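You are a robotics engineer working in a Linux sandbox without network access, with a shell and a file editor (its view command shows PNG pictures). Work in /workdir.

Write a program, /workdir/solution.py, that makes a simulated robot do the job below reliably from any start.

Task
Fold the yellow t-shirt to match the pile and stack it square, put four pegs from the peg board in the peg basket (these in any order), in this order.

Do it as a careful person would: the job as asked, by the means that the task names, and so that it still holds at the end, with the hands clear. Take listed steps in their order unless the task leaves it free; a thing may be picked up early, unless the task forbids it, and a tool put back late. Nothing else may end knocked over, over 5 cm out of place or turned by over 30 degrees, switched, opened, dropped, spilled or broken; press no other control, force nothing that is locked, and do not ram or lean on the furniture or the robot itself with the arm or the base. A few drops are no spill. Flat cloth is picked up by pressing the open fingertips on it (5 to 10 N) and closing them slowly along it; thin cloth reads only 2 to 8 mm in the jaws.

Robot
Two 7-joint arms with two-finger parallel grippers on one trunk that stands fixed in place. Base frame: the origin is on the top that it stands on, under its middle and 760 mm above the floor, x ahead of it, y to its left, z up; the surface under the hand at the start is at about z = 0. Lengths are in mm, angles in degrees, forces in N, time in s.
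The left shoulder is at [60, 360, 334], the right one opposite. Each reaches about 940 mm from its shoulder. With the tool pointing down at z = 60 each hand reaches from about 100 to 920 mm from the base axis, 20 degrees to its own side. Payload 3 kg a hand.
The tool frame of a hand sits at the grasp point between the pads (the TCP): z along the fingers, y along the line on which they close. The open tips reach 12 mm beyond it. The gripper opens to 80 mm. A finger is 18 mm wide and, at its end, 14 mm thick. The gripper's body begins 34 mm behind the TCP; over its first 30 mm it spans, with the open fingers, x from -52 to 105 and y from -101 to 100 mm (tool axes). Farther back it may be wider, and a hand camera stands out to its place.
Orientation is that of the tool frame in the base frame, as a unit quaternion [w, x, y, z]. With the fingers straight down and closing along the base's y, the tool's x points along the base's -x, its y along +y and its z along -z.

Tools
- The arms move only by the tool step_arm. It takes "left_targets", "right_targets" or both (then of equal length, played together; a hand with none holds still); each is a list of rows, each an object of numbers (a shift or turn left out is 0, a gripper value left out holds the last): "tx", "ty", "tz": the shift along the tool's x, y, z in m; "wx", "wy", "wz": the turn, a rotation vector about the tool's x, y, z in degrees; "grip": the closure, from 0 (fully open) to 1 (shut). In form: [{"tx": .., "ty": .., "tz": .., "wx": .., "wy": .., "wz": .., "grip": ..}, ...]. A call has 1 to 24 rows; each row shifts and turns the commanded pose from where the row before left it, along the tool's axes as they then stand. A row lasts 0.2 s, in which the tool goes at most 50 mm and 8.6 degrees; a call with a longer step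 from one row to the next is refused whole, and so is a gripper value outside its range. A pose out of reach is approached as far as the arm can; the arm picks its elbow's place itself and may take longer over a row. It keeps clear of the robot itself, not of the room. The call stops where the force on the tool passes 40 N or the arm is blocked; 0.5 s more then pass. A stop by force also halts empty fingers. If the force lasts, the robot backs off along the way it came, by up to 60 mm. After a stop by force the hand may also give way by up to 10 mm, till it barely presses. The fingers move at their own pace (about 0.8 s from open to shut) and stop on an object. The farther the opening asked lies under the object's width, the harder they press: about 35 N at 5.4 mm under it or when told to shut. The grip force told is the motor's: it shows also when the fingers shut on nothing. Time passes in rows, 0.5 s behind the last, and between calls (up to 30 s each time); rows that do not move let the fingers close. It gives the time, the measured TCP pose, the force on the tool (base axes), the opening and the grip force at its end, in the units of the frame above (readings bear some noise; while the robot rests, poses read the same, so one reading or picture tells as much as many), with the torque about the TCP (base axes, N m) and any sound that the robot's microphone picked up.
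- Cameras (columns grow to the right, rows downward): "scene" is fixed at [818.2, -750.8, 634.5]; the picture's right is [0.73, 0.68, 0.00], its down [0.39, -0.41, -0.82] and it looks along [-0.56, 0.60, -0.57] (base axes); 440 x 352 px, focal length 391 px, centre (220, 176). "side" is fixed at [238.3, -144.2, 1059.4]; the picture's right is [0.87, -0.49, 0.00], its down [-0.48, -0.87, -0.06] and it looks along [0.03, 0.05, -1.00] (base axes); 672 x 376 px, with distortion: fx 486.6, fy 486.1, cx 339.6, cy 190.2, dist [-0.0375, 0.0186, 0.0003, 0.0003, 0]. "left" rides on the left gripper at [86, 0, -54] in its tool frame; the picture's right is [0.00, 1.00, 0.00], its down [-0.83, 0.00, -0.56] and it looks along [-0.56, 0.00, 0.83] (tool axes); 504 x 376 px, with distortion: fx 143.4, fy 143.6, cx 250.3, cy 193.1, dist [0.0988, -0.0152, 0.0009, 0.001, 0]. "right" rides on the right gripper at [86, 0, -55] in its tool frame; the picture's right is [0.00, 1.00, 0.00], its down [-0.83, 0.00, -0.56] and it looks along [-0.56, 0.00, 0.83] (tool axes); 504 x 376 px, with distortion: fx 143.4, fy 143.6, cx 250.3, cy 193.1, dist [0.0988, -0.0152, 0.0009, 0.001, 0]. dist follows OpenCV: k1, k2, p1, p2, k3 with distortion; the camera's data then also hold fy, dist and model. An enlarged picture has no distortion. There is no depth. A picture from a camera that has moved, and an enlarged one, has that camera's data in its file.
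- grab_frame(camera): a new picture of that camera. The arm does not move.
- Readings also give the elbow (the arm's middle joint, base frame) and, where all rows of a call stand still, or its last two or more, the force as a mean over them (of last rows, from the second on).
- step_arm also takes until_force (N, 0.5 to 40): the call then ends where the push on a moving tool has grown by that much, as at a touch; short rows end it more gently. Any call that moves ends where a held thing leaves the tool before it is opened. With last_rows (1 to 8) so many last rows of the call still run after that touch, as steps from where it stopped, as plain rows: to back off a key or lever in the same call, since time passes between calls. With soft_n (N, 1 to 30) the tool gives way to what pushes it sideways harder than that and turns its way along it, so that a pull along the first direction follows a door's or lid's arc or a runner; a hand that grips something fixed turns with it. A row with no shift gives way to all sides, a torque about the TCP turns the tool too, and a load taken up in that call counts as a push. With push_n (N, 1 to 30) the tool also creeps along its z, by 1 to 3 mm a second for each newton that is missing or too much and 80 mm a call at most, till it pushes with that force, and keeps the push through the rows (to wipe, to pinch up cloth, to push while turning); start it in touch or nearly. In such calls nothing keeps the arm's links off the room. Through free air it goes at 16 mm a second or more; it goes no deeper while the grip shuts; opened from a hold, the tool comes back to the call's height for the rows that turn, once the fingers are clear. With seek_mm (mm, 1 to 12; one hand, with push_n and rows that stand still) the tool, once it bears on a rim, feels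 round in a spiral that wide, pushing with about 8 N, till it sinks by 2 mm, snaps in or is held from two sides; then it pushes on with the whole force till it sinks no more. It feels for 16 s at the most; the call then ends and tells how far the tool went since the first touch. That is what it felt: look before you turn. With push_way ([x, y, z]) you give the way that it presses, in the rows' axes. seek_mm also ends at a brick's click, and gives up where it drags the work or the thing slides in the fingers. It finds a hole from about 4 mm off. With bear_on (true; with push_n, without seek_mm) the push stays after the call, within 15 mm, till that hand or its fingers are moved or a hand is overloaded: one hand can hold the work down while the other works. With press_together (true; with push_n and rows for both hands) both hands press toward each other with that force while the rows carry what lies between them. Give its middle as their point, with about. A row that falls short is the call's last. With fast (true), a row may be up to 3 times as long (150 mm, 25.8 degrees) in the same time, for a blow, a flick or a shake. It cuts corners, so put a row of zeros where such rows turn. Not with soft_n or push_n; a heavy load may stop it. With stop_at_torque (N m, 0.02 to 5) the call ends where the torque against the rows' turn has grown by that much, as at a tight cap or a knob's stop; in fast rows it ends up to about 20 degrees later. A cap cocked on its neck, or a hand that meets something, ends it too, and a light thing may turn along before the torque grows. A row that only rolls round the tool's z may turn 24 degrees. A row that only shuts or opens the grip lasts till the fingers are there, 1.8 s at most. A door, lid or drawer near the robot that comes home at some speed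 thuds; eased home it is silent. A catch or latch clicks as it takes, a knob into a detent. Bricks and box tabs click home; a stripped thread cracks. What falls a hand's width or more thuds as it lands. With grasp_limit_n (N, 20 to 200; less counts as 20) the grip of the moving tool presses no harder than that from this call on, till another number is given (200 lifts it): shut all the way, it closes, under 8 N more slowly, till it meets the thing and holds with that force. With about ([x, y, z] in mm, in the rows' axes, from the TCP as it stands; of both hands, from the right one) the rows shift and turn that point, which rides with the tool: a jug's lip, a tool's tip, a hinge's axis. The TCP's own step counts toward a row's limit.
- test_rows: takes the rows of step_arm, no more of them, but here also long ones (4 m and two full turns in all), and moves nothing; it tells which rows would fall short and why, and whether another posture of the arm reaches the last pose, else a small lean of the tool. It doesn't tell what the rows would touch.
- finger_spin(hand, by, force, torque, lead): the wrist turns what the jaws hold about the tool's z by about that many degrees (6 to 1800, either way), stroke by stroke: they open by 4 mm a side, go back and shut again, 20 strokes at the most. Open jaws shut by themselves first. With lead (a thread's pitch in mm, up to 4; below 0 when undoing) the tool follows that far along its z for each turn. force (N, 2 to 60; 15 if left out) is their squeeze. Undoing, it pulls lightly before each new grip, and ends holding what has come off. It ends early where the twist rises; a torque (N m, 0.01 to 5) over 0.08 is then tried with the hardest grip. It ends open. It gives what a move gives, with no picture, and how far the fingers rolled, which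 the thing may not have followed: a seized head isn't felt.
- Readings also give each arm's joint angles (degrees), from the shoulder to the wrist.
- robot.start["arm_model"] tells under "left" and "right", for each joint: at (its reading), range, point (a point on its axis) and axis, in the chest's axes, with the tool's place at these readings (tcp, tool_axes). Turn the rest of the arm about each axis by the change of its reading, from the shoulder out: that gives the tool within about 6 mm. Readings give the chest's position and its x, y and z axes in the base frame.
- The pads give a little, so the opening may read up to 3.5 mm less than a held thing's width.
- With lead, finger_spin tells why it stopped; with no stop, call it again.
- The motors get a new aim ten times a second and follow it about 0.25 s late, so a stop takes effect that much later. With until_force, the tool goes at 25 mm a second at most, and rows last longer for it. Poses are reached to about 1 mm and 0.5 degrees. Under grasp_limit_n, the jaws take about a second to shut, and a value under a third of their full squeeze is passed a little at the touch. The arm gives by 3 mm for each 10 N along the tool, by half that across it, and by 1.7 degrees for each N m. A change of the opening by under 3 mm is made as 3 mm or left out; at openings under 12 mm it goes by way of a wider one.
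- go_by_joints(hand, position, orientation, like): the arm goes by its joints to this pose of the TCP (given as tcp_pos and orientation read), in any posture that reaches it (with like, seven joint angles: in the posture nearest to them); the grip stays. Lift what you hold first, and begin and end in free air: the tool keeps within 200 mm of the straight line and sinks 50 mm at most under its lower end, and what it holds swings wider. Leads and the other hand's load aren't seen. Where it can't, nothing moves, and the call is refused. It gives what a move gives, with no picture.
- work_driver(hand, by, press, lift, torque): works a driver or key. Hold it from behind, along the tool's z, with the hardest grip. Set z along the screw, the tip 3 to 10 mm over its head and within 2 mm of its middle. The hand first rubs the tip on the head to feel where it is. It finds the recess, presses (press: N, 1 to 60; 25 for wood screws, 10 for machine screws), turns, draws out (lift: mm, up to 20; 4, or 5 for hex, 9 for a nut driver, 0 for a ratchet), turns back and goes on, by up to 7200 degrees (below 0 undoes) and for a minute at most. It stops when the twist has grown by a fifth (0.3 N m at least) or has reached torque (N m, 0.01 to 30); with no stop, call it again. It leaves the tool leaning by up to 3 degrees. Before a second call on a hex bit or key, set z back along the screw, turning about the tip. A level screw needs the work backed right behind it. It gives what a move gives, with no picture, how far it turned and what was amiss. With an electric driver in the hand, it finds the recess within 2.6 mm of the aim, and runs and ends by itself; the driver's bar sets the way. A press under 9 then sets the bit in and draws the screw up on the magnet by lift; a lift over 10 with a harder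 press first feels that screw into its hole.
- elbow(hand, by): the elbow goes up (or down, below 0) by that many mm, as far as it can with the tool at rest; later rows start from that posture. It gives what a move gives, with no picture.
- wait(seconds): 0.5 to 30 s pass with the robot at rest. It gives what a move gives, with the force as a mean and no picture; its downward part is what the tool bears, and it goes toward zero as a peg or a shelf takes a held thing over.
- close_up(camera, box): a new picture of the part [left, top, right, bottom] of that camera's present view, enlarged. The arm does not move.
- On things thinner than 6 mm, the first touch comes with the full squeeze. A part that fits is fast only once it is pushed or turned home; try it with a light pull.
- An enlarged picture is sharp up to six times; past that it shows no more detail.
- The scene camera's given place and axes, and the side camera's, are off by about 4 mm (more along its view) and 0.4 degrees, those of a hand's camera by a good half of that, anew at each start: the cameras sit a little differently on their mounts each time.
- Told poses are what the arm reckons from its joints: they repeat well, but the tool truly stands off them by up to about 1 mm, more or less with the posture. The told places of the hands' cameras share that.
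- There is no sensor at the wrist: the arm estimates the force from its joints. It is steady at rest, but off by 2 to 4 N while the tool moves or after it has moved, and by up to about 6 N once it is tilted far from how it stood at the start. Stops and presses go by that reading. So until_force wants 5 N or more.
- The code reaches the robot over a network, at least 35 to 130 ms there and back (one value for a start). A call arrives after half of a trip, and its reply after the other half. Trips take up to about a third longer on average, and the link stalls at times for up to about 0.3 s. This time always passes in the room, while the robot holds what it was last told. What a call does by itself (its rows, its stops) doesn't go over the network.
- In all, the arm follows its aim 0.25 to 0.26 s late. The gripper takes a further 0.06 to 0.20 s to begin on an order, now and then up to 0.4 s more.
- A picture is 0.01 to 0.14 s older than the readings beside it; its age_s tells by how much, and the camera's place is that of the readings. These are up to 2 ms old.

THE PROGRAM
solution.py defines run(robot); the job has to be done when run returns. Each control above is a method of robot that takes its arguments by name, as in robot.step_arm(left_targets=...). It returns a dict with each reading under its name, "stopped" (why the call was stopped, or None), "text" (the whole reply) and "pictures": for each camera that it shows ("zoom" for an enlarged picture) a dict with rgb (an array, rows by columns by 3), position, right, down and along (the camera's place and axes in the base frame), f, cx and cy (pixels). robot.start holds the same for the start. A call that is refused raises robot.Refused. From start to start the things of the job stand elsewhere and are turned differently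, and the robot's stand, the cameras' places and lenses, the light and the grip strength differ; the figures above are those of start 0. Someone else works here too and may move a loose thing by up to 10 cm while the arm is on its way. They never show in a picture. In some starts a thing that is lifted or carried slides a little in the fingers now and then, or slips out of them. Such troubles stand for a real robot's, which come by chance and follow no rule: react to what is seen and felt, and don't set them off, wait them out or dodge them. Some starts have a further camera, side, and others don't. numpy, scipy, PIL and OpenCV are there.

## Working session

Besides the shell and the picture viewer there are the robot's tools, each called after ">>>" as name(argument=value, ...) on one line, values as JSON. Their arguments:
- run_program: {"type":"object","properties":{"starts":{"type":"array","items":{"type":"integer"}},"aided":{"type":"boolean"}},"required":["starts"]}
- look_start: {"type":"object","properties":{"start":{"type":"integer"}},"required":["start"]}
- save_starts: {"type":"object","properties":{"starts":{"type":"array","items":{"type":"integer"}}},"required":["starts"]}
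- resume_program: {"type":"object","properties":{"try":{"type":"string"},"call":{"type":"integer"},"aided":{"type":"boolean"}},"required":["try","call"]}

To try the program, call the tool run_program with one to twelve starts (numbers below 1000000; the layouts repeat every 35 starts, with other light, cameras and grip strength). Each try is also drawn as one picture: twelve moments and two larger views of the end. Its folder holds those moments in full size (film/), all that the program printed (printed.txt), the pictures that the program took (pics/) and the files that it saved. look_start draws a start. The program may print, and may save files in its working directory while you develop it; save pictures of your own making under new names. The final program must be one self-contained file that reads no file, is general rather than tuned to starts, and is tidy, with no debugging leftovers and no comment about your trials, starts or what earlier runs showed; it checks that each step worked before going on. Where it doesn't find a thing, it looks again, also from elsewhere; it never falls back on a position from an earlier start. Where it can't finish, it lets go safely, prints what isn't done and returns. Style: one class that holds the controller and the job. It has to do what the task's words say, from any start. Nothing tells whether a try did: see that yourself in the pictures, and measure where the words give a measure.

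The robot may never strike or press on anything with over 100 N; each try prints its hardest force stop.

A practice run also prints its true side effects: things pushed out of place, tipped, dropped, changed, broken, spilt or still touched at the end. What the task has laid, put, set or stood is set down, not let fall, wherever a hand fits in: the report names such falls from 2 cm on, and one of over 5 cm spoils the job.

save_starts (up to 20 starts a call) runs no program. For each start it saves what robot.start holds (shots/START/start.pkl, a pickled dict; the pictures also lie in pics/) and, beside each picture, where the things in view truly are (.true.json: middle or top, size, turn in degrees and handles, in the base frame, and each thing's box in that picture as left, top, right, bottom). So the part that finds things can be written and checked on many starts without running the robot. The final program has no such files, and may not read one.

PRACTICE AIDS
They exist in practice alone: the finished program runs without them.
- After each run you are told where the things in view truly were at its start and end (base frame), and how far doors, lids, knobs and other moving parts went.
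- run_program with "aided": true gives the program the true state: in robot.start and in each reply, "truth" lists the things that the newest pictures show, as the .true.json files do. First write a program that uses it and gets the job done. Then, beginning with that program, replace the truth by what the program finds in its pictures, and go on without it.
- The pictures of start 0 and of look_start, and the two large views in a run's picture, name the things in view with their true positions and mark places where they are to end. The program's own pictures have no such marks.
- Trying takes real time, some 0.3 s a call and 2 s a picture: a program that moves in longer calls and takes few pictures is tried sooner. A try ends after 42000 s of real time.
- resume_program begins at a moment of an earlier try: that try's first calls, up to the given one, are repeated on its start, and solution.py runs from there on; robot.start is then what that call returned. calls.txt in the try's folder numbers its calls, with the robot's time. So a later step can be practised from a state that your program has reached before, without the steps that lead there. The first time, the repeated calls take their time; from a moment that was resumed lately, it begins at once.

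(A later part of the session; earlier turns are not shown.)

```bash
cd /workdir; cat dev/dbg.py; cat dev/e4.py; cat dev/fake.py
```

```text
import time, pickle
class Debug:
    t0 = time.time(); k = 0; truth = None
    def note(s, *a):
        r = s.reading
        f = lambda v: ' '.join('%.0f' % x for x in v)
        with open('log.txt', 'a') as o:
            if a[0] == 'step':
                print('[%4.0f|%5.1f]' % (time.time()-s.t0, r['time_s']), *a[1:], *['%s %s (%s) F %s w%.1f g%.0f' % (h[0].upper(), f(r[h+'_tcp_pos']), f(s.aim[h][0]-r[h+'_tcp_pos']), f(r[h+'_ft_force']), r[h+'_gripper_width'], r[h+'_grip_force']) for h in HANDS], r['stopped'] or '', file=o)
                extra = [l for l in r['text'].split('\n') if not l.startswith(('left', 'right', 'chest', 'time_s', 'truth'))]
                if extra: print('      ', str(extra)[:400], file=o)
                with open('joints.txt', 'a') as j: print(r['time_s'], r['left_joint angles'], r['right_joint angles'], file=j)
            else: print('   ', *[np.round(x, 1).tolist() if isinstance(x, (np.ndarray, float)) else x for x in a], file=o)
    def thing(s, name):
        for t in s.truth or []:
            if t['name'].startswith(name) and 'centre' in t: return t
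    def keep(s, name, pic=None, image=None, mask=None, marks=(), lines=(), **more):
        s.k += 1; name = '%02d_%s' % (s.k, name)
        pickle.dump(dict(pic=pic, truth=s.truth, mask=None if mask is None else np.packbits(mask), marks=marks, lines=lines, time=s.reading['time_s'], **more), open(name+'.pkl', 'wb'))
        if image is None:
            cv2.imwrite(name+'.jpg', pic['rgb'][:, :, ::-1]); return
        im = np.ascontiguousarray(np.clip(image, 0, 255).astype(np.uint8)[:, :, ::-1])
        px = lambda p: tuple(int(round(v)) for v in (np.array(p[:2])-ORIGIN)/CELL)
        if mask is not None: cv2.drawContours(im, cv2.findContours(mask.astype(np.uint8), 0, 1)[0], -1, (255, 0, 255), 1)
        for l in lines: cv2.polylines(im, [np.array([px(p) for p in l])], True, (255, 255, 0), 1)
        t = s.thing('yellow')
        if t:
            s.note('truth', name, t['own_corners'], t['neck'], t['lies_open'], t['top_z'])
            for p, c in zip(t['own_corners']+[t['neck']], [(0,0,255),(0,0,255),(0,255,0),(0,255,0),(255,255,255)]): cv2.circle(im, px(p), 3, c, -1)
        for p in marks: cv2.drawMarker(im, px(p), (255, 0, 0), 0, 12, 2)
        cv2.imwrite(name+'.jpg', im[::-1][75:500, :380])
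    def snap(s, name, cam='scene'):
        r = s.robot.grab_frame(camera=cam); s.truth = r.get('truth'); s.keep(name, r['pictures'][cam])
        t = s.thing('yellow')
        if t: s.note('truth', name, t['own_corners'], t['neck'], t['lies_open'], t['top_z'])
class Job(Debug, Base):
    def park(s, h): return dict(pos=[360, SIDE[h]*400, 340], yaw=-SIDE[h]*80, pitch=-15, grip=0.5)
    def view(s, h, x=340, z=560): return dict(pos=[x, s.mid-SIDE[h]*10, z], yaw=-SIDE[h]*90, pitch=-15)
    def area(s, x0=40, x1=660, w=330): return [[x, s.mid+y, 0] for x in (x0, x1) for y in (-w, w)]
    def survey(s):
        s.mid = -10; s.things = np.zeros(GRID.shape[:2], bool)
        s.go(dict(left=s.view('left'), right=s.park('right')), settle=1)
        pic = s.photo('left', s.area(w=370)); im, seen = flatten(pic, 5); warm, blue, hue = s.tones(im, seen)
        warm = grow(grow(warm, 2), -2)
        ps = parts(grow(grow(warm, -8), 8), 3000)
        heap = min(ps, key=lambda m: np.linalg.norm(GRID[m].mean(0)-[360, 0]))
        heap = ndi.binary_fill_holes(warm & grow(heap, 20))
        rest = np.any(parts((warm | blue) & ~heap, 400), 0)
        lane = rest & (abs(GRID[..., 1]) < 100) & (GRID[..., 0] > 480)
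        s.edge = np.median(GRID[lane][:, 0])
        s.things = ndi.binary_fill_holes(rest & (GRID[..., 0] < s.edge-12) & (GRID[..., 0] > 150))
        ys = GRID[s.things][:, 1]; s.lo, s.hi = ys[ys < 0].max(), ys[ys > 0].min(); s.mid = (s.lo+s.hi)/2
        s.note('edge', s.edge, 'lane', s.lo, s.hi); s.keep('survey', pic, im, heap | s.things)
        return heap
    def see(s, h, name, **k):
        pic = s.photo(h, s.area(**k)); im, seen = flatten(pic, 6); warm, blue, hue = s.tones(im, seen)
        m = warm & ~grow(s.things, 8) & (abs(GRID[..., 0]-s.edge) > 12)
        m = ndi.binary_fill_holes(parts(grow(grow(m, -4), 4))[0]); s.last = (name, pic, im, m)
        return m
    def inward(s, m, tip, depth=17):
        P = GRID[m]; u = unit(P[np.linalg.norm(P-tip, axis=1) < 45].mean(0)-tip)
        return tip+u*depth, u
    def pinch(s, spots, z=22, extra={}):
        s.go({**{h: dict(pos=at(p, 130), yaw=y, grip=0.5) for h, (p, y) in spots.items()}, **extra},
             {**{h: dict(pos=at(p, 50)) for h, (p, y) in spots.items()}, 'speed': 300},
             {**{h: dict(pos=at(p, z)) for h, (p, y) in spots.items()}, 'speed': 100})
        s.play({h: [(*s.aim[h], g) for g in (0.5, 0.5, 0.65, 0.8, 1.0)] for h in spots}, push_n=7)
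    def trail(s, h):
        o = OTHER[h]; p = s.aim[h][0]
        free = dict(grip=0.4)
        s.go({h: dict(pos=at(p, 150)), o: free, 'speed': 300},
             {h: dict(pos=[(p[0]+230)/2, (p[1]+s.mid)/2, 380]), o: s.park(o)},
             {h: dict(pos=[230, s.mid, 590], yaw=0), 'speed': 400}, {h: {}, 'rows': 2},
             {h: dict(pos=[480, s.mid, 330], yaw=0), 'speed': 350},
             {h: dict(pos=[690, s.mid, 120], yaw=0), o: dict(s.view(o, 300, 450), pos=[280, s.mid+SIDE[o]*40, 450]), 'speed': 350}, settle=1)
        m = s.see(o, 'trail', x0=60, x1=620, w=200); P = GRID[m]
        tip = P[np.argmax(np.linalg.norm(P-[690, s.mid], axis=1))]; g, u = s.inward(m, tip)
        s.keep(*s.last, marks=[g])
        s.pinch({o: (g, float(np.clip(s.pick_yaw(o, angle(u), 0), -45, 45)))})
    def spread(s, x0, x1, z, d, zend, dend):
        P = {h: s.aim[h][0] for h in HANDS}; c = (P['left']+P['right'])/2; v = (P['left']-P['right'])[:2]
        a0, d0 = angle(v), np.linalg.norm(v); a0 = (a0+90) % 360-90; y0 = dict(s.yaw)
        def leg(c, a, d, z, t, **k):
            return dict({h: dict(pos=at(c+SIDE[h]*heading(a)*d/2, z[h] if isinstance(z, dict) else z), yaw=y0[h]+t*(-SIDE[h]*90-y0[h])) for h in HANDS}, **k)
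        C = np.array([x0, s.mid])
        s.go(leg(c[:2], a0, d0, {h: max(P[h][2], 130) for h in HANDS}, 0, speed=300),
             *[leg(c[:2]+(C-c[:2])*t, a0+(90-a0)*t, d0+(d-d0)*t, 130+(z-130)*min(1, t*1.5), t, speed=400) for t in (1/3, 2/3, 1)])
        s.go(leg(C, 90, d+150, z, 1, speed=25), until_force=6)
        d = np.linalg.norm(s.tcp('left')-s.tcp('right')); s.note('taut', d)
        s.snap('hang'); s.snap('hangL', 'left')
        d -= 12
        s.go(leg(C, 90, d, z, 1), leg(C+[(x1-x0)*0.8, 0], 90, d, zend+(z-zend)*0.2, 1, speed=300), leg(np.array([x1, s.mid]), 90, min(d, dend), zend, 1, speed=250))
        s.go({h: dict(grip=0.4) for h in HANDS})
        s.go({h: dict(pos=s.aim[h][0]+[0, 0, 150]) for h in HANDS}, dict(left=s.view('left'), right=s.park('right')), settle=1)
    def run(s):
        heap = s.survey(); P = GRID[heap]; c = P.mean(0)
        tip = P[np.argmax(np.linalg.norm(P-c, axis=1))]; g, u = s.inward(heap, tip)
        h = 'right' if g[1] < c[1] else 'left'
        s.pinch({h: (g, s.pick_yaw(h, angle(u)))}, z=25, extra={OTHER[h]: s.park(OTHER[h])})
        s.trail(h); s.trail(OTHER[h])
        d = np.linalg.norm(s.aim['left'][0]-s.aim['right'][0]); s.note('dist', d)
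        s.spread(230, 500, 400, d-10, 72, 440)
        m = s.see('left', 'half'); s.keep(*s.last)
        t = s.thing('yellow'); oc = np.array(t['own_corners'])[:, :2]
        pair = oc[2:] if int(s.robot.start['left_tcp_pos'][2]) % 3 else oc[:2]
        pair = pair[np.argsort(-pair[:, 1])]; d = np.linalg.norm(pair[0]-pair[1]); s.note('pair', pair, d)
        s.pinch({h: (s.inward(m, p)[0], s.pick_yaw(h, angle(pair[0]-pair[1]))) for h, p in zip(HANDS, pair)})
        s.spread(170, 560, 500, max(d-40, 200), 72, 440)
        m = s.see('left', 'flat'); s.keep(*s.last)
def run(robot):
    j = Job(robot)
    try: j.run()
    except Exception:
        import traceback; j.note(traceback.format_exc()); print('crash')
"""dry run: kinematic fake robot with recorded pictures, checks row limits and reach"""
import sys, os, pickle, numpy as np
sys.path.insert(0,'/workdir/dev'); import kin
from scipy.spatial.transform import Rotation as Rot
class Refused(Exception): pass
class Fake:
    Refused=Refused
    def __init__(s, start, pics):
        s.start=pickle.load(open(f'/workdir/shots/{start}/start.pkl','rb')); s.r=dict(s.start); s.pics=pics; s.q={h:np.array(s.r[h+'_joint angles']) for h in ('left','right')}
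    def step_arm(s, **k):
        r=dict(s.r)
        for h in ('left','right'):
            rows=k.get(h+'_targets')
            if not rows: continue
            assert len(rows)<=24; p=np.array(r[h+'_tcp_pos']); w,x,y,z=r[h+'_orientation']; R=Rot.from_quat([x,y,z,w]).as_matrix(); worst=0
            for row in rows:
                t=np.array([row.get(a,0) for a in ('tx','ty','tz')])*1000; w=np.array([row.get(a,0) for a in ('wx','wy','wz')]); m=3 if k.get('fast') else 1
                assert np.linalg.norm(t)<=50*m and np.linalg.norm(w)<=8.6*m,(t,w)
                assert not (k.get('fast') and 'push_n' in k)
                p=p+R@t; R=R@Rot.from_rotvec(w,degrees=True).as_matrix(); s.q[h],e=kin.ik(h,p,R,s.q[h])
                if e>2: print('REACH',h,p.round(),e.round(),s.q[h].round())
                if 'grip' in row: r[h+'_gripper_width']=max(4,80*(1-row['grip'])); r[h+'_grip_force']=33*(row['grip']>.9)
            x,y,z,w=Rot.from_matrix(R).as_quat(); r[h+'_tcp_pos']=p; r[h+'_orientation']=[w,x,y,z]; r[h+'_joint angles']=s.q[h].round(); n=len(rows)
        r['time_s']+=n*0.2+0.65; r['text']=''; s.r=r; return r
    def wait(s,seconds): s.r=dict(s.r,time_s=s.r['time_s']+seconds); return s.r
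    def close_up(s,camera,box):
        p,t=s.pics(s,camera); return dict(pictures={'zoom':p,camera:p},truth=t)
    def grab_frame(s,camera): return s.close_up(camera,None)
```

>>> run_program(starts=[0,4,9,10,21,26,24,31,1,2], aided=true)

```text
start 0: the program ran to its end; ended at 73 s after 32 calls; force stops 1, the hardest at 67 N; side effects: none; picture: runs/007_start0/film.png
truly, at the start (base frame, mm): yellow t-shirt middle [336.0, 53.0, 30.0], its own corners (two of the hem, then the upper outer ends) [[265.0, 45.0, 2.0], [320.0, 51.0, 1.0], [372.0, -49.0, 1.0], [276.0, 128.0, 1.0]], the middle of its top edge [423.0, 26.0, 4.0], 20% lying open; peg middle [274.0, -243.0, 18.0], turned 88.0 degrees; peg basket top [488.0, -311.0, 5.0], turned 89.0 degrees; peg middle [320.0, -246.0, 18.0], turned 83.0 degrees; peg middle [366.0, -249.0, 18.0], turned 90.0 degrees; peg middle [228.0, -240.0, 18.0], turned 81.0 degrees; peg basket middle [488.0, -311.0, 25.0], turned 89.0 degrees; peg board middle [297.0, -245.0, 5.0], turned 86.0 degrees
truly, at the end (base frame, mm): yellow t-shirt middle [462.0, 65.0, 13.0], its own corners (two of the hem, then the upper outer ends) [[438.0, -57.0, 16.0], [489.0, -134.0, 2.0], [438.0, 126.0, 1.0], [368.0, 133.0, 1.0]], the middle of its top edge [515.0, 272.0, 6.0], 43% lying open; peg middle [274.0, -243.0, 18.0], turned 88.0 degrees; peg basket top [488.0, -311.0, 5.0], turned 89.0 degrees; peg middle [320.0, -246.0, 18.0], turned 83.0 degrees; peg middle [366.0, -249.0, 18.0], turned 90.0 degrees; peg middle [228.0, -240.0, 18.0], turned 81.0 degrees; peg basket middle [488.0, -311.0, 25.0], turned 89.0 degrees; peg board middle [297.0, -245.0, 5.0], turned 86.0 degrees

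start 4: the program ran to its end; ended at 66 s after 32 calls; force stops 0; side effects: none; picture: runs/007_start4/film.png
truly, at the start (base frame, mm): yellow t-shirt middle [326.0, 6.0, 30.0], its own corners (two of the hem, then the upper outer ends) [[342.0, 43.0, 1.0], [345.0, -9.0, 1.0], [346.0, -107.0, 1.0], [267.0, 46.0, 1.0]], the middle of its top edge [340.0, -13.0, 46.0], 20% lying open; peg middle [271.0, -302.0, 18.0], turned 84.0 degrees; peg basket top [490.0, -370.0, 5.0], turned 84.0 degrees; peg middle [317.0, -309.0, 18.0], turned 79.0 degrees; peg middle [204.0, -263.0, 17.0], turned 175.0 degrees; peg middle [362.0, -316.0, 18.0], turned 86.0 degrees; peg basket middle [490.0, -370.0, 25.0], turned 84.0 degrees; peg board middle [294.0, -306.0, 5.0], turned 82.0 degrees; folded blue t-shirt middle [370.0, 366.0, 41.0], turned 104.0 degrees; folded white t-shirt middle [366.0, 364.0, 20.0], turned 103.0 degrees
truly, at the end (base frame, mm): yellow t-shirt middle [511.0, 6.0, 7.0], its own corners (two of the hem, then the upper outer ends) [[337.0, 146.0, 9.0], [378.0, -126.0, 2.0], [570.0, -240.0, 16.0], [562.0, 245.0, 10.0]], the middle of its top edge [498.0, 1.0, 10.0], 60% lying open; peg middle [271.0, -302.0, 18.0], turned 84.0 degrees; peg basket top [490.0, -370.0, 5.0], turned 84.0 degrees; peg middle [317.0, -309.0, 18.0], turned 79.0 degrees; peg middle [204.0, -263.0, 17.0], turned 175.0 degrees; peg middle [362.0, -316.0, 18.0], turned 86.0 degrees; peg basket middle [490.0, -370.0, 25.0], turned 84.0 degrees; peg board middle [294.0, -306.0, 5.0], turned 82.0 degrees
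truly, parts that move: wooden tea box lid turns from 0 (shut) to 105 (open) degrees: -0 at the start, -0 to -0 on the way, -0 at the end

start 9: the program ran to its end; ended at 77 s after 32 calls; force stops 0; side effects: none; picture: runs/007_start9/film.png
truly, at the start (base frame, mm): yellow t-shirt middle [328.0, 24.0, 30.0], its own corners (two of the hem, then the upper outer ends) [[312.0, -13.0, 1.0], [309.0, 39.0, 1.0], [308.0, 137.0, 1.0], [387.0, -16.0, 1.0]], the middle of its top edge [314.0, 43.0, 46.0], 20% lying open; peg middle [356.0, -240.0, 18.0], turned 102.0 degrees; peg basket top [491.0, -280.0, 5.0], turned 97.0 degrees; peg middle [311.0, -247.0, 18.0], turned 95.0 degrees; peg middle [254.0, -325.0, 18.0], turned -172.0 degrees; peg middle [265.0, -253.0, 18.0], turned 100.0 degrees; peg basket middle [491.0, -280.0, 25.0], turned 97.0 degrees; peg board middle [288.0, -250.0, 5.0], turned 98.0 degrees
truly, at the end (base frame, mm): yellow t-shirt middle [503.0, 26.0, 8.0], its own corners (two of the hem, then the upper outer ends) [[348.0, -148.0, 12.0], [326.0, 132.0, 2.0], [564.0, 251.0, 5.0], [540.0, -182.0, 5.0]], the middle of its top edge [523.0, 57.0, 26.0], 64% lying open; peg middle [356.0, -240.0, 18.0], turned 102.0 degrees; peg basket top [491.0, -280.0, 5.0], turned 97.0 degrees; peg middle [311.0, -247.0, 18.0], turned 95.0 degrees; peg middle [254.0, -325.0, 18.0], turned -172.0 degrees; peg middle [265.0, -253.0, 18.0], turned 100.0 degrees; peg basket middle [491.0, -280.0, 25.0], turned 97.0 degrees; peg board middle [288.0, -250.0, 5.0], turned 98.0 degrees

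start 10: the program ran to its end; ended at 49 s after 22 calls; force stops 1, the hardest at 153 N; side effects: child tee on the floor; picture: runs/007_start10/film.png
truly, at the start (base frame, mm): yellow t-shirt middle [376.0, 56.0, 30.0], its own corners (two of the hem, then the upper outer ends) [[392.0, 93.0, 1.0], [395.0, 41.0, 1.0], [396.0, -57.0, 1.0], [317.0, 96.0, 1.0]], the middle of its top edge [390.0, 37.0, 46.0], 20% lying open; peg middle [323.0, -299.0, 18.0], turned 87.0 degrees; peg basket top [542.0, -275.0, 5.0], turned 79.0 degrees; peg middle [409.0, -267.0, 18.0], turned 85.0 degrees; peg middle [279.0, -383.0, 8.0], turned -3.0 degrees; peg middle [368.0, -303.0, 18.0], turned 82.0 degrees; peg board middle [345.0, -301.0, 5.0], turned 85.0 degrees; peg basket middle [542.0, -275.0, 25.0], turned 79.0 degrees
truly, at the end (base frame, mm): yellow t-shirt middle [747.0, 289.0, -737.0], its own corners (two of the hem, then the upper outer ends) [[671.0, 134.0, -758.0], [759.0, 192.0, -756.0], [809.0, 314.0, -759.0], [634.0, 287.0, -759.0]], the middle of its top edge [828.0, 309.0, -758.0], 23% lying open; peg middle [323.0, -299.0, 18.0], turned 87.0 degrees; peg basket top [542.0, -275.0, 5.0], turned 79.0 degrees; peg middle [409.0, -267.0, 18.0], turned 85.0 degrees; peg middle [279.0, -383.0, 8.0], turned -3.0 degrees; peg middle [368.0, -303.0, 18.0], turned 82.0 degrees; peg board middle [345.0, -301.0, 5.0], turned 85.0 degrees; peg basket middle [542.0, -275.0, 25.0], turned 79.0 degrees
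truly, parts that move: wooden tea box lid turns from 0 (shut) to 105 (open) degrees: -0 at the start, -0 to -0 on the way, -0 at the end
crash

start 21: the program ran to its end; ended at 79 s after 32 calls; force stops 0; side effects: none; picture: runs/007_start21/film.png
truly, at the start (base frame, mm): yellow t-shirt middle [378.0, 25.0, 30.0], its own corners (two of the hem, then the upper outer ends) [[362.0, -13.0, 1.0], [359.0, 39.0, 1.0], [358.0, 137.0, 1.0], [437.0, -16.0, 1.0]], the middle of its top edge [364.0, 43.0, 46.0], 20% lying open; peg middle [312.0, -292.0, 18.0], turned 84.0 degrees; peg basket top [525.0, -323.0, 5.0], turned 83.0 degrees; peg middle [260.0, -379.0, 8.0], turned -14.0 degrees; peg middle [357.0, -299.0, 18.0], turned 79.0 degrees; peg middle [403.0, -305.0, 18.0], turned 86.0 degrees; peg basket middle [525.0, -323.0, 25.0], turned 83.0 degrees; peg board middle [334.0, -295.0, 5.0], turned 82.0 degrees
truly, at the end (base frame, mm): yellow t-shirt middle [469.0, 42.0, 10.0], its own corners (two of the hem, then the upper outer ends) [[481.0, -209.0, 9.0], [353.0, -115.0, 2.0], [390.0, 219.0, 3.0], [392.0, 77.0, 14.0]], the middle of its top edge [547.0, 213.0, 16.0], 50% lying open; peg middle [312.0, -292.0, 18.0], turned 84.0 degrees; peg basket top [525.0, -323.0, 5.0], turned 83.0 degrees; peg middle [260.0, -379.0, 8.0], turned -14.0 degrees; peg middle [357.0, -299.0, 18.0], turned 79.0 degrees; peg middle [403.0, -305.0, 18.0], turned 86.0 degrees; peg board middle [334.0, -295.0, 5.0], turned 82.0 degrees; peg basket middle [525.0, -323.0, 25.0], turned 83.0 degrees

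start 26: the program ran to its end; ended at 77 s after 32 calls; force stops 0; side effects: none; picture: runs/007_start26/film.png
truly, at the start (base frame, mm): yellow t-shirt middle [376.0, 56.0, 30.0], its own corners (two of the hem, then the upper outer ends) [[392.0, 93.0, 1.0], [395.0, 41.0, 1.0], [396.0, -57.0, 1.0], [317.0, 96.0, 1.0]], the middle of its top edge [390.0, 37.0, 46.0], 20% lying open; peg middle [322.0, -297.0, 18.0], turned 96.0 degrees; peg basket top [549.0, -271.0, 5.0], turned 87.0 degrees; peg middle [368.0, -294.0, 18.0], turned 91.0 degrees; peg middle [276.0, -300.0, 18.0], turned 89.0 degrees; peg middle [429.0, -259.0, 18.0], turned 108.0 degrees; peg basket middle [549.0, -271.0, 25.0], turned 87.0 degrees; peg board middle [345.0, -296.0, 5.0], turned 94.0 degrees
truly, at the end (base frame, mm): yellow t-shirt middle [501.0, 10.0, 10.0], its own corners (two of the hem, then the upper outer ends) [[333.0, 180.0, 9.0], [347.0, -91.0, 3.0], [583.0, -144.0, 12.0], [622.0, 191.0, 12.0]], the middle of its top edge [622.0, -62.0, 2.0], 64% lying open; peg middle [322.0, -297.0, 18.0], turned 96.0 degrees; peg basket top [549.0, -275.0, 5.0], turned 89.0 degrees; peg middle [368.0, -294.0, 18.0], turned 91.0 degrees; peg middle [276.0, -300.0, 18.0], turned 89.0 degrees; peg middle [429.0, -259.0, 18.0], turned 108.0 degrees; peg board middle [345.0, -296.0, 5.0], turned 94.0 degrees; peg basket middle [549.0, -275.0, 25.0], turned 89.0 degrees
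truly, parts that move: wooden tea box lid turns from 0 (shut) to 105 (open) degrees: -0 at the start, -0 to -0 on the way, -0 at the end

start 24: the program ran to its end; ended at 81 s after 32 calls; force stops 0; side effects: none; picture: runs/007_start24/film.png
truly, at the start (base frame, mm): yellow t-shirt middle [318.0, -22.0, 30.0], its own corners (two of the hem, then the upper outer ends) [[389.0, -15.0, 2.0], [334.0, -21.0, 1.0], [282.0, 79.0, 1.0], [378.0, -98.0, 1.0]], the middle of its top edge [231.0, 4.0, 4.0], 20% lying open; peg middle [218.0, -322.0, 18.0], turned -72.0 degrees; peg basket top [489.0, -353.0, 5.0], turned 83.0 degrees; peg middle [370.0, -338.0, 18.0], turned 98.0 degrees; peg middle [278.0, -344.0, 18.0], turned 96.0 degrees; peg middle [324.0, -341.0, 18.0], turned 91.0 degrees; peg basket middle [489.0, -353.0, 25.0], turned 83.0 degrees; peg board middle [301.0, -343.0, 5.0], turned 94.0 degrees
truly, at the end (base frame, mm): yellow t-shirt middle [454.0, -33.0, 4.0], its own corners (two of the hem, then the upper outer ends) [[600.0, -149.0, -55.0], [592.0, 29.0, -90.0], [413.0, 61.0, 1.0], [309.0, -186.0, 8.0]], the middle of its top edge [316.0, 22.0, 9.0], 54% lying open; peg middle [218.0, -322.0, 18.0], turned -72.0 degrees; peg basket top [489.0, -353.0, 5.0], turned 83.0 degrees; peg middle [370.0, -338.0, 18.0], turned 98.0 degrees; peg middle [278.0, -344.0, 18.0], turned 96.0 degrees; peg middle [324.0, -341.0, 18.0], turned 91.0 degrees; peg board middle [301.0, -343.0, 5.0], turned 94.0 degrees; peg basket middle [489.0, -353.0, 25.0], turned 83.0 degrees
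truly, parts that move: wooden tea box lid turns from 0 (shut) to 105 (open) degrees: -0 at the start, -0 to -0 on the way, -0 at the end

start 31: the program ran to its end; ended at 73 s after 32 calls; force stops 0; side effects: none; picture: runs/007_start31/film.png
truly, at the start (base frame, mm): yellow t-shirt middle [328.0, -26.0, 30.0], its own corners (two of the hem, then the upper outer ends) [[312.0, -63.0, 1.0], [309.0, -11.0, 1.0], [308.0, 87.0, 1.0], [387.0, -66.0, 1.0]], the middle of its top edge [314.0, -7.0, 46.0], 20% lying open; peg middle [367.0, -361.0, 18.0], turned 81.0 degrees; peg basket top [496.0, -344.0, 5.0], turned 95.0 degrees; peg middle [323.0, -296.0, 18.0], turned 81.0 degrees; peg middle [277.0, -292.0, 18.0], turned 86.0 degrees; peg middle [231.0, -287.0, 18.0], turned 79.0 degrees; peg basket middle [496.0, -344.0, 25.0], turned 95.0 degrees; peg board middle [300.0, -294.0, 5.0], turned 84.0 degrees
truly, at the end (base frame, mm): yellow t-shirt middle [499.0, -20.0, 14.0], its own corners (two of the hem, then the upper outer ends) [[378.0, -164.0, 2.0], [505.0, -110.0, 32.0], [574.0, 157.0, 19.0], [620.0, -111.0, -19.0]], the middle of its top edge [562.0, 47.0, 2.0], 37% lying open; peg middle [367.0, -361.0, 18.0], turned 81.0 degrees; peg basket top [496.0, -344.0, 5.0], turned 95.0 degrees; peg middle [323.0, -296.0, 18.0], turned 81.0 degrees; peg middle [277.0, -292.0, 18.0], turned 86.0 degrees; peg middle [231.0, -287.0, 18.0], turned 79.0 degrees; peg board middle [300.0, -294.0, 5.0], turned 84.0 degrees; peg basket middle [496.0, -344.0, 25.0], turned 95.0 degrees

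start 1: the program ran to its end; ended at 70 s after 32 calls; force stops 1, the hardest at 355 N; side effects: child tee is still touched; picture: runs/007_start1/film.png
truly, at the start (base frame, mm): yellow t-shirt middle [368.0, -72.0, 30.0], its own corners (two of the hem, then the upper outer ends) [[439.0, -65.0, 2.0], [384.0, -71.0, 1.0], [332.0, 29.0, 1.0], [428.0, -148.0, 1.0]], the middle of its top edge [281.0, -46.0, 4.0], 20% lying open; peg middle [328.0, -394.0, 18.0], turned 97.0 degrees; peg basket top [540.0, -424.0, 5.0], turned 80.0 degrees; peg middle [374.0, -390.0, 18.0], turned 92.0 degrees; peg middle [419.0, -386.0, 18.0], turned 99.0 degrees; peg middle [282.0, -398.0, 18.0], turned 90.0 degrees; peg board middle [351.0, -392.0, 5.0], turned 95.0 degrees; peg basket middle [540.0, -424.0, 25.0], turned 80.0 degrees
truly, at the end (base frame, mm): yellow t-shirt middle [-8.0, -196.0, 29.0], its own corners (two of the hem, then the upper outer ends) [[-33.0, -98.0, 31.0], [-70.0, -188.0, 35.0], [-36.0, -271.0, 1.0], [112.0, -255.0, 7.0]], the middle of its top edge [0.0, -107.0, 1.0], 20% lying open; peg middle [367.0, -398.0, 18.0], turned 99.0 degrees; peg basket top [543.0, -424.0, 5.0], turned 81.0 degrees; peg middle [397.0, -392.0, 18.0], turned 92.0 degrees; peg middle [444.0, -389.0, 18.0], turned 99.0 degrees; peg middle [273.0, -399.0, 8.0], turned 92.0 degrees; peg board middle [377.0, -394.0, 5.0], turned 95.0 degrees; peg basket middle [543.0, -424.0, 25.0], turned 81.0 degrees
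truly, parts that move: wooden tea box lid turns from 0 (shut) to 105 (open) degrees: -0 at the start, -0 to -0 on the way, -0 at the end

start 2: the program ran to its end; ended at 93 s after 34 calls; force stops 0; side effects: none; picture: runs/007_start2/film.png
truly, at the start (base frame, mm): yellow t-shirt middle [386.0, -47.0, 30.0], its own corners (two of the hem, then the upper outer ends) [[315.0, -55.0, 2.0], [370.0, -49.0, 1.0], [422.0, -149.0, 1.0], [326.0, 28.0, 1.0]], the middle of its top edge [473.0, -74.0, 4.0], 20% lying open; peg middle [248.0, -344.0, 16.0], turned -82.0 degrees; peg basket top [553.0, -372.0, 5.0], turned 89.0 degrees; peg middle [314.0, -383.0, 18.0], turned 56.0 degrees; peg middle [322.0, -506.0, 8.0], turned 147.0 degrees; peg middle [351.0, -410.0, 18.0], turned 51.0 degrees; peg board middle [332.0, -396.0, 5.0], turned 54.0 degrees; peg basket middle [553.0, -372.0, 25.0], turned 89.0 degrees
truly, at the end (base frame, mm): yellow t-shirt middle [338.0, 103.0, 20.0], its own corners (two of the hem, then the upper outer ends) [[263.0, 119.0, 10.0], [212.0, 40.0, 2.0], [212.0, 119.0, 1.0], [559.0, 140.0, 8.0]], the middle of its top edge [376.0, 142.0, 2.0], 35% lying open; peg middle [248.0, -344.0, 16.0], turned -82.0 degrees; peg basket top [553.0, -372.0, 5.0], turned 89.0 degrees; peg middle [314.0, -383.0, 18.0], turned 56.0 degrees; peg middle [322.0, -506.0, 8.0], turned 147.0 degrees; peg middle [351.0, -410.0, 18.0], turned 51.0 degrees; peg board middle [332.0, -396.0, 5.0], turned 54.0 degrees; peg basket middle [553.0, -372.0, 25.0], turned 89.0 degrees
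```

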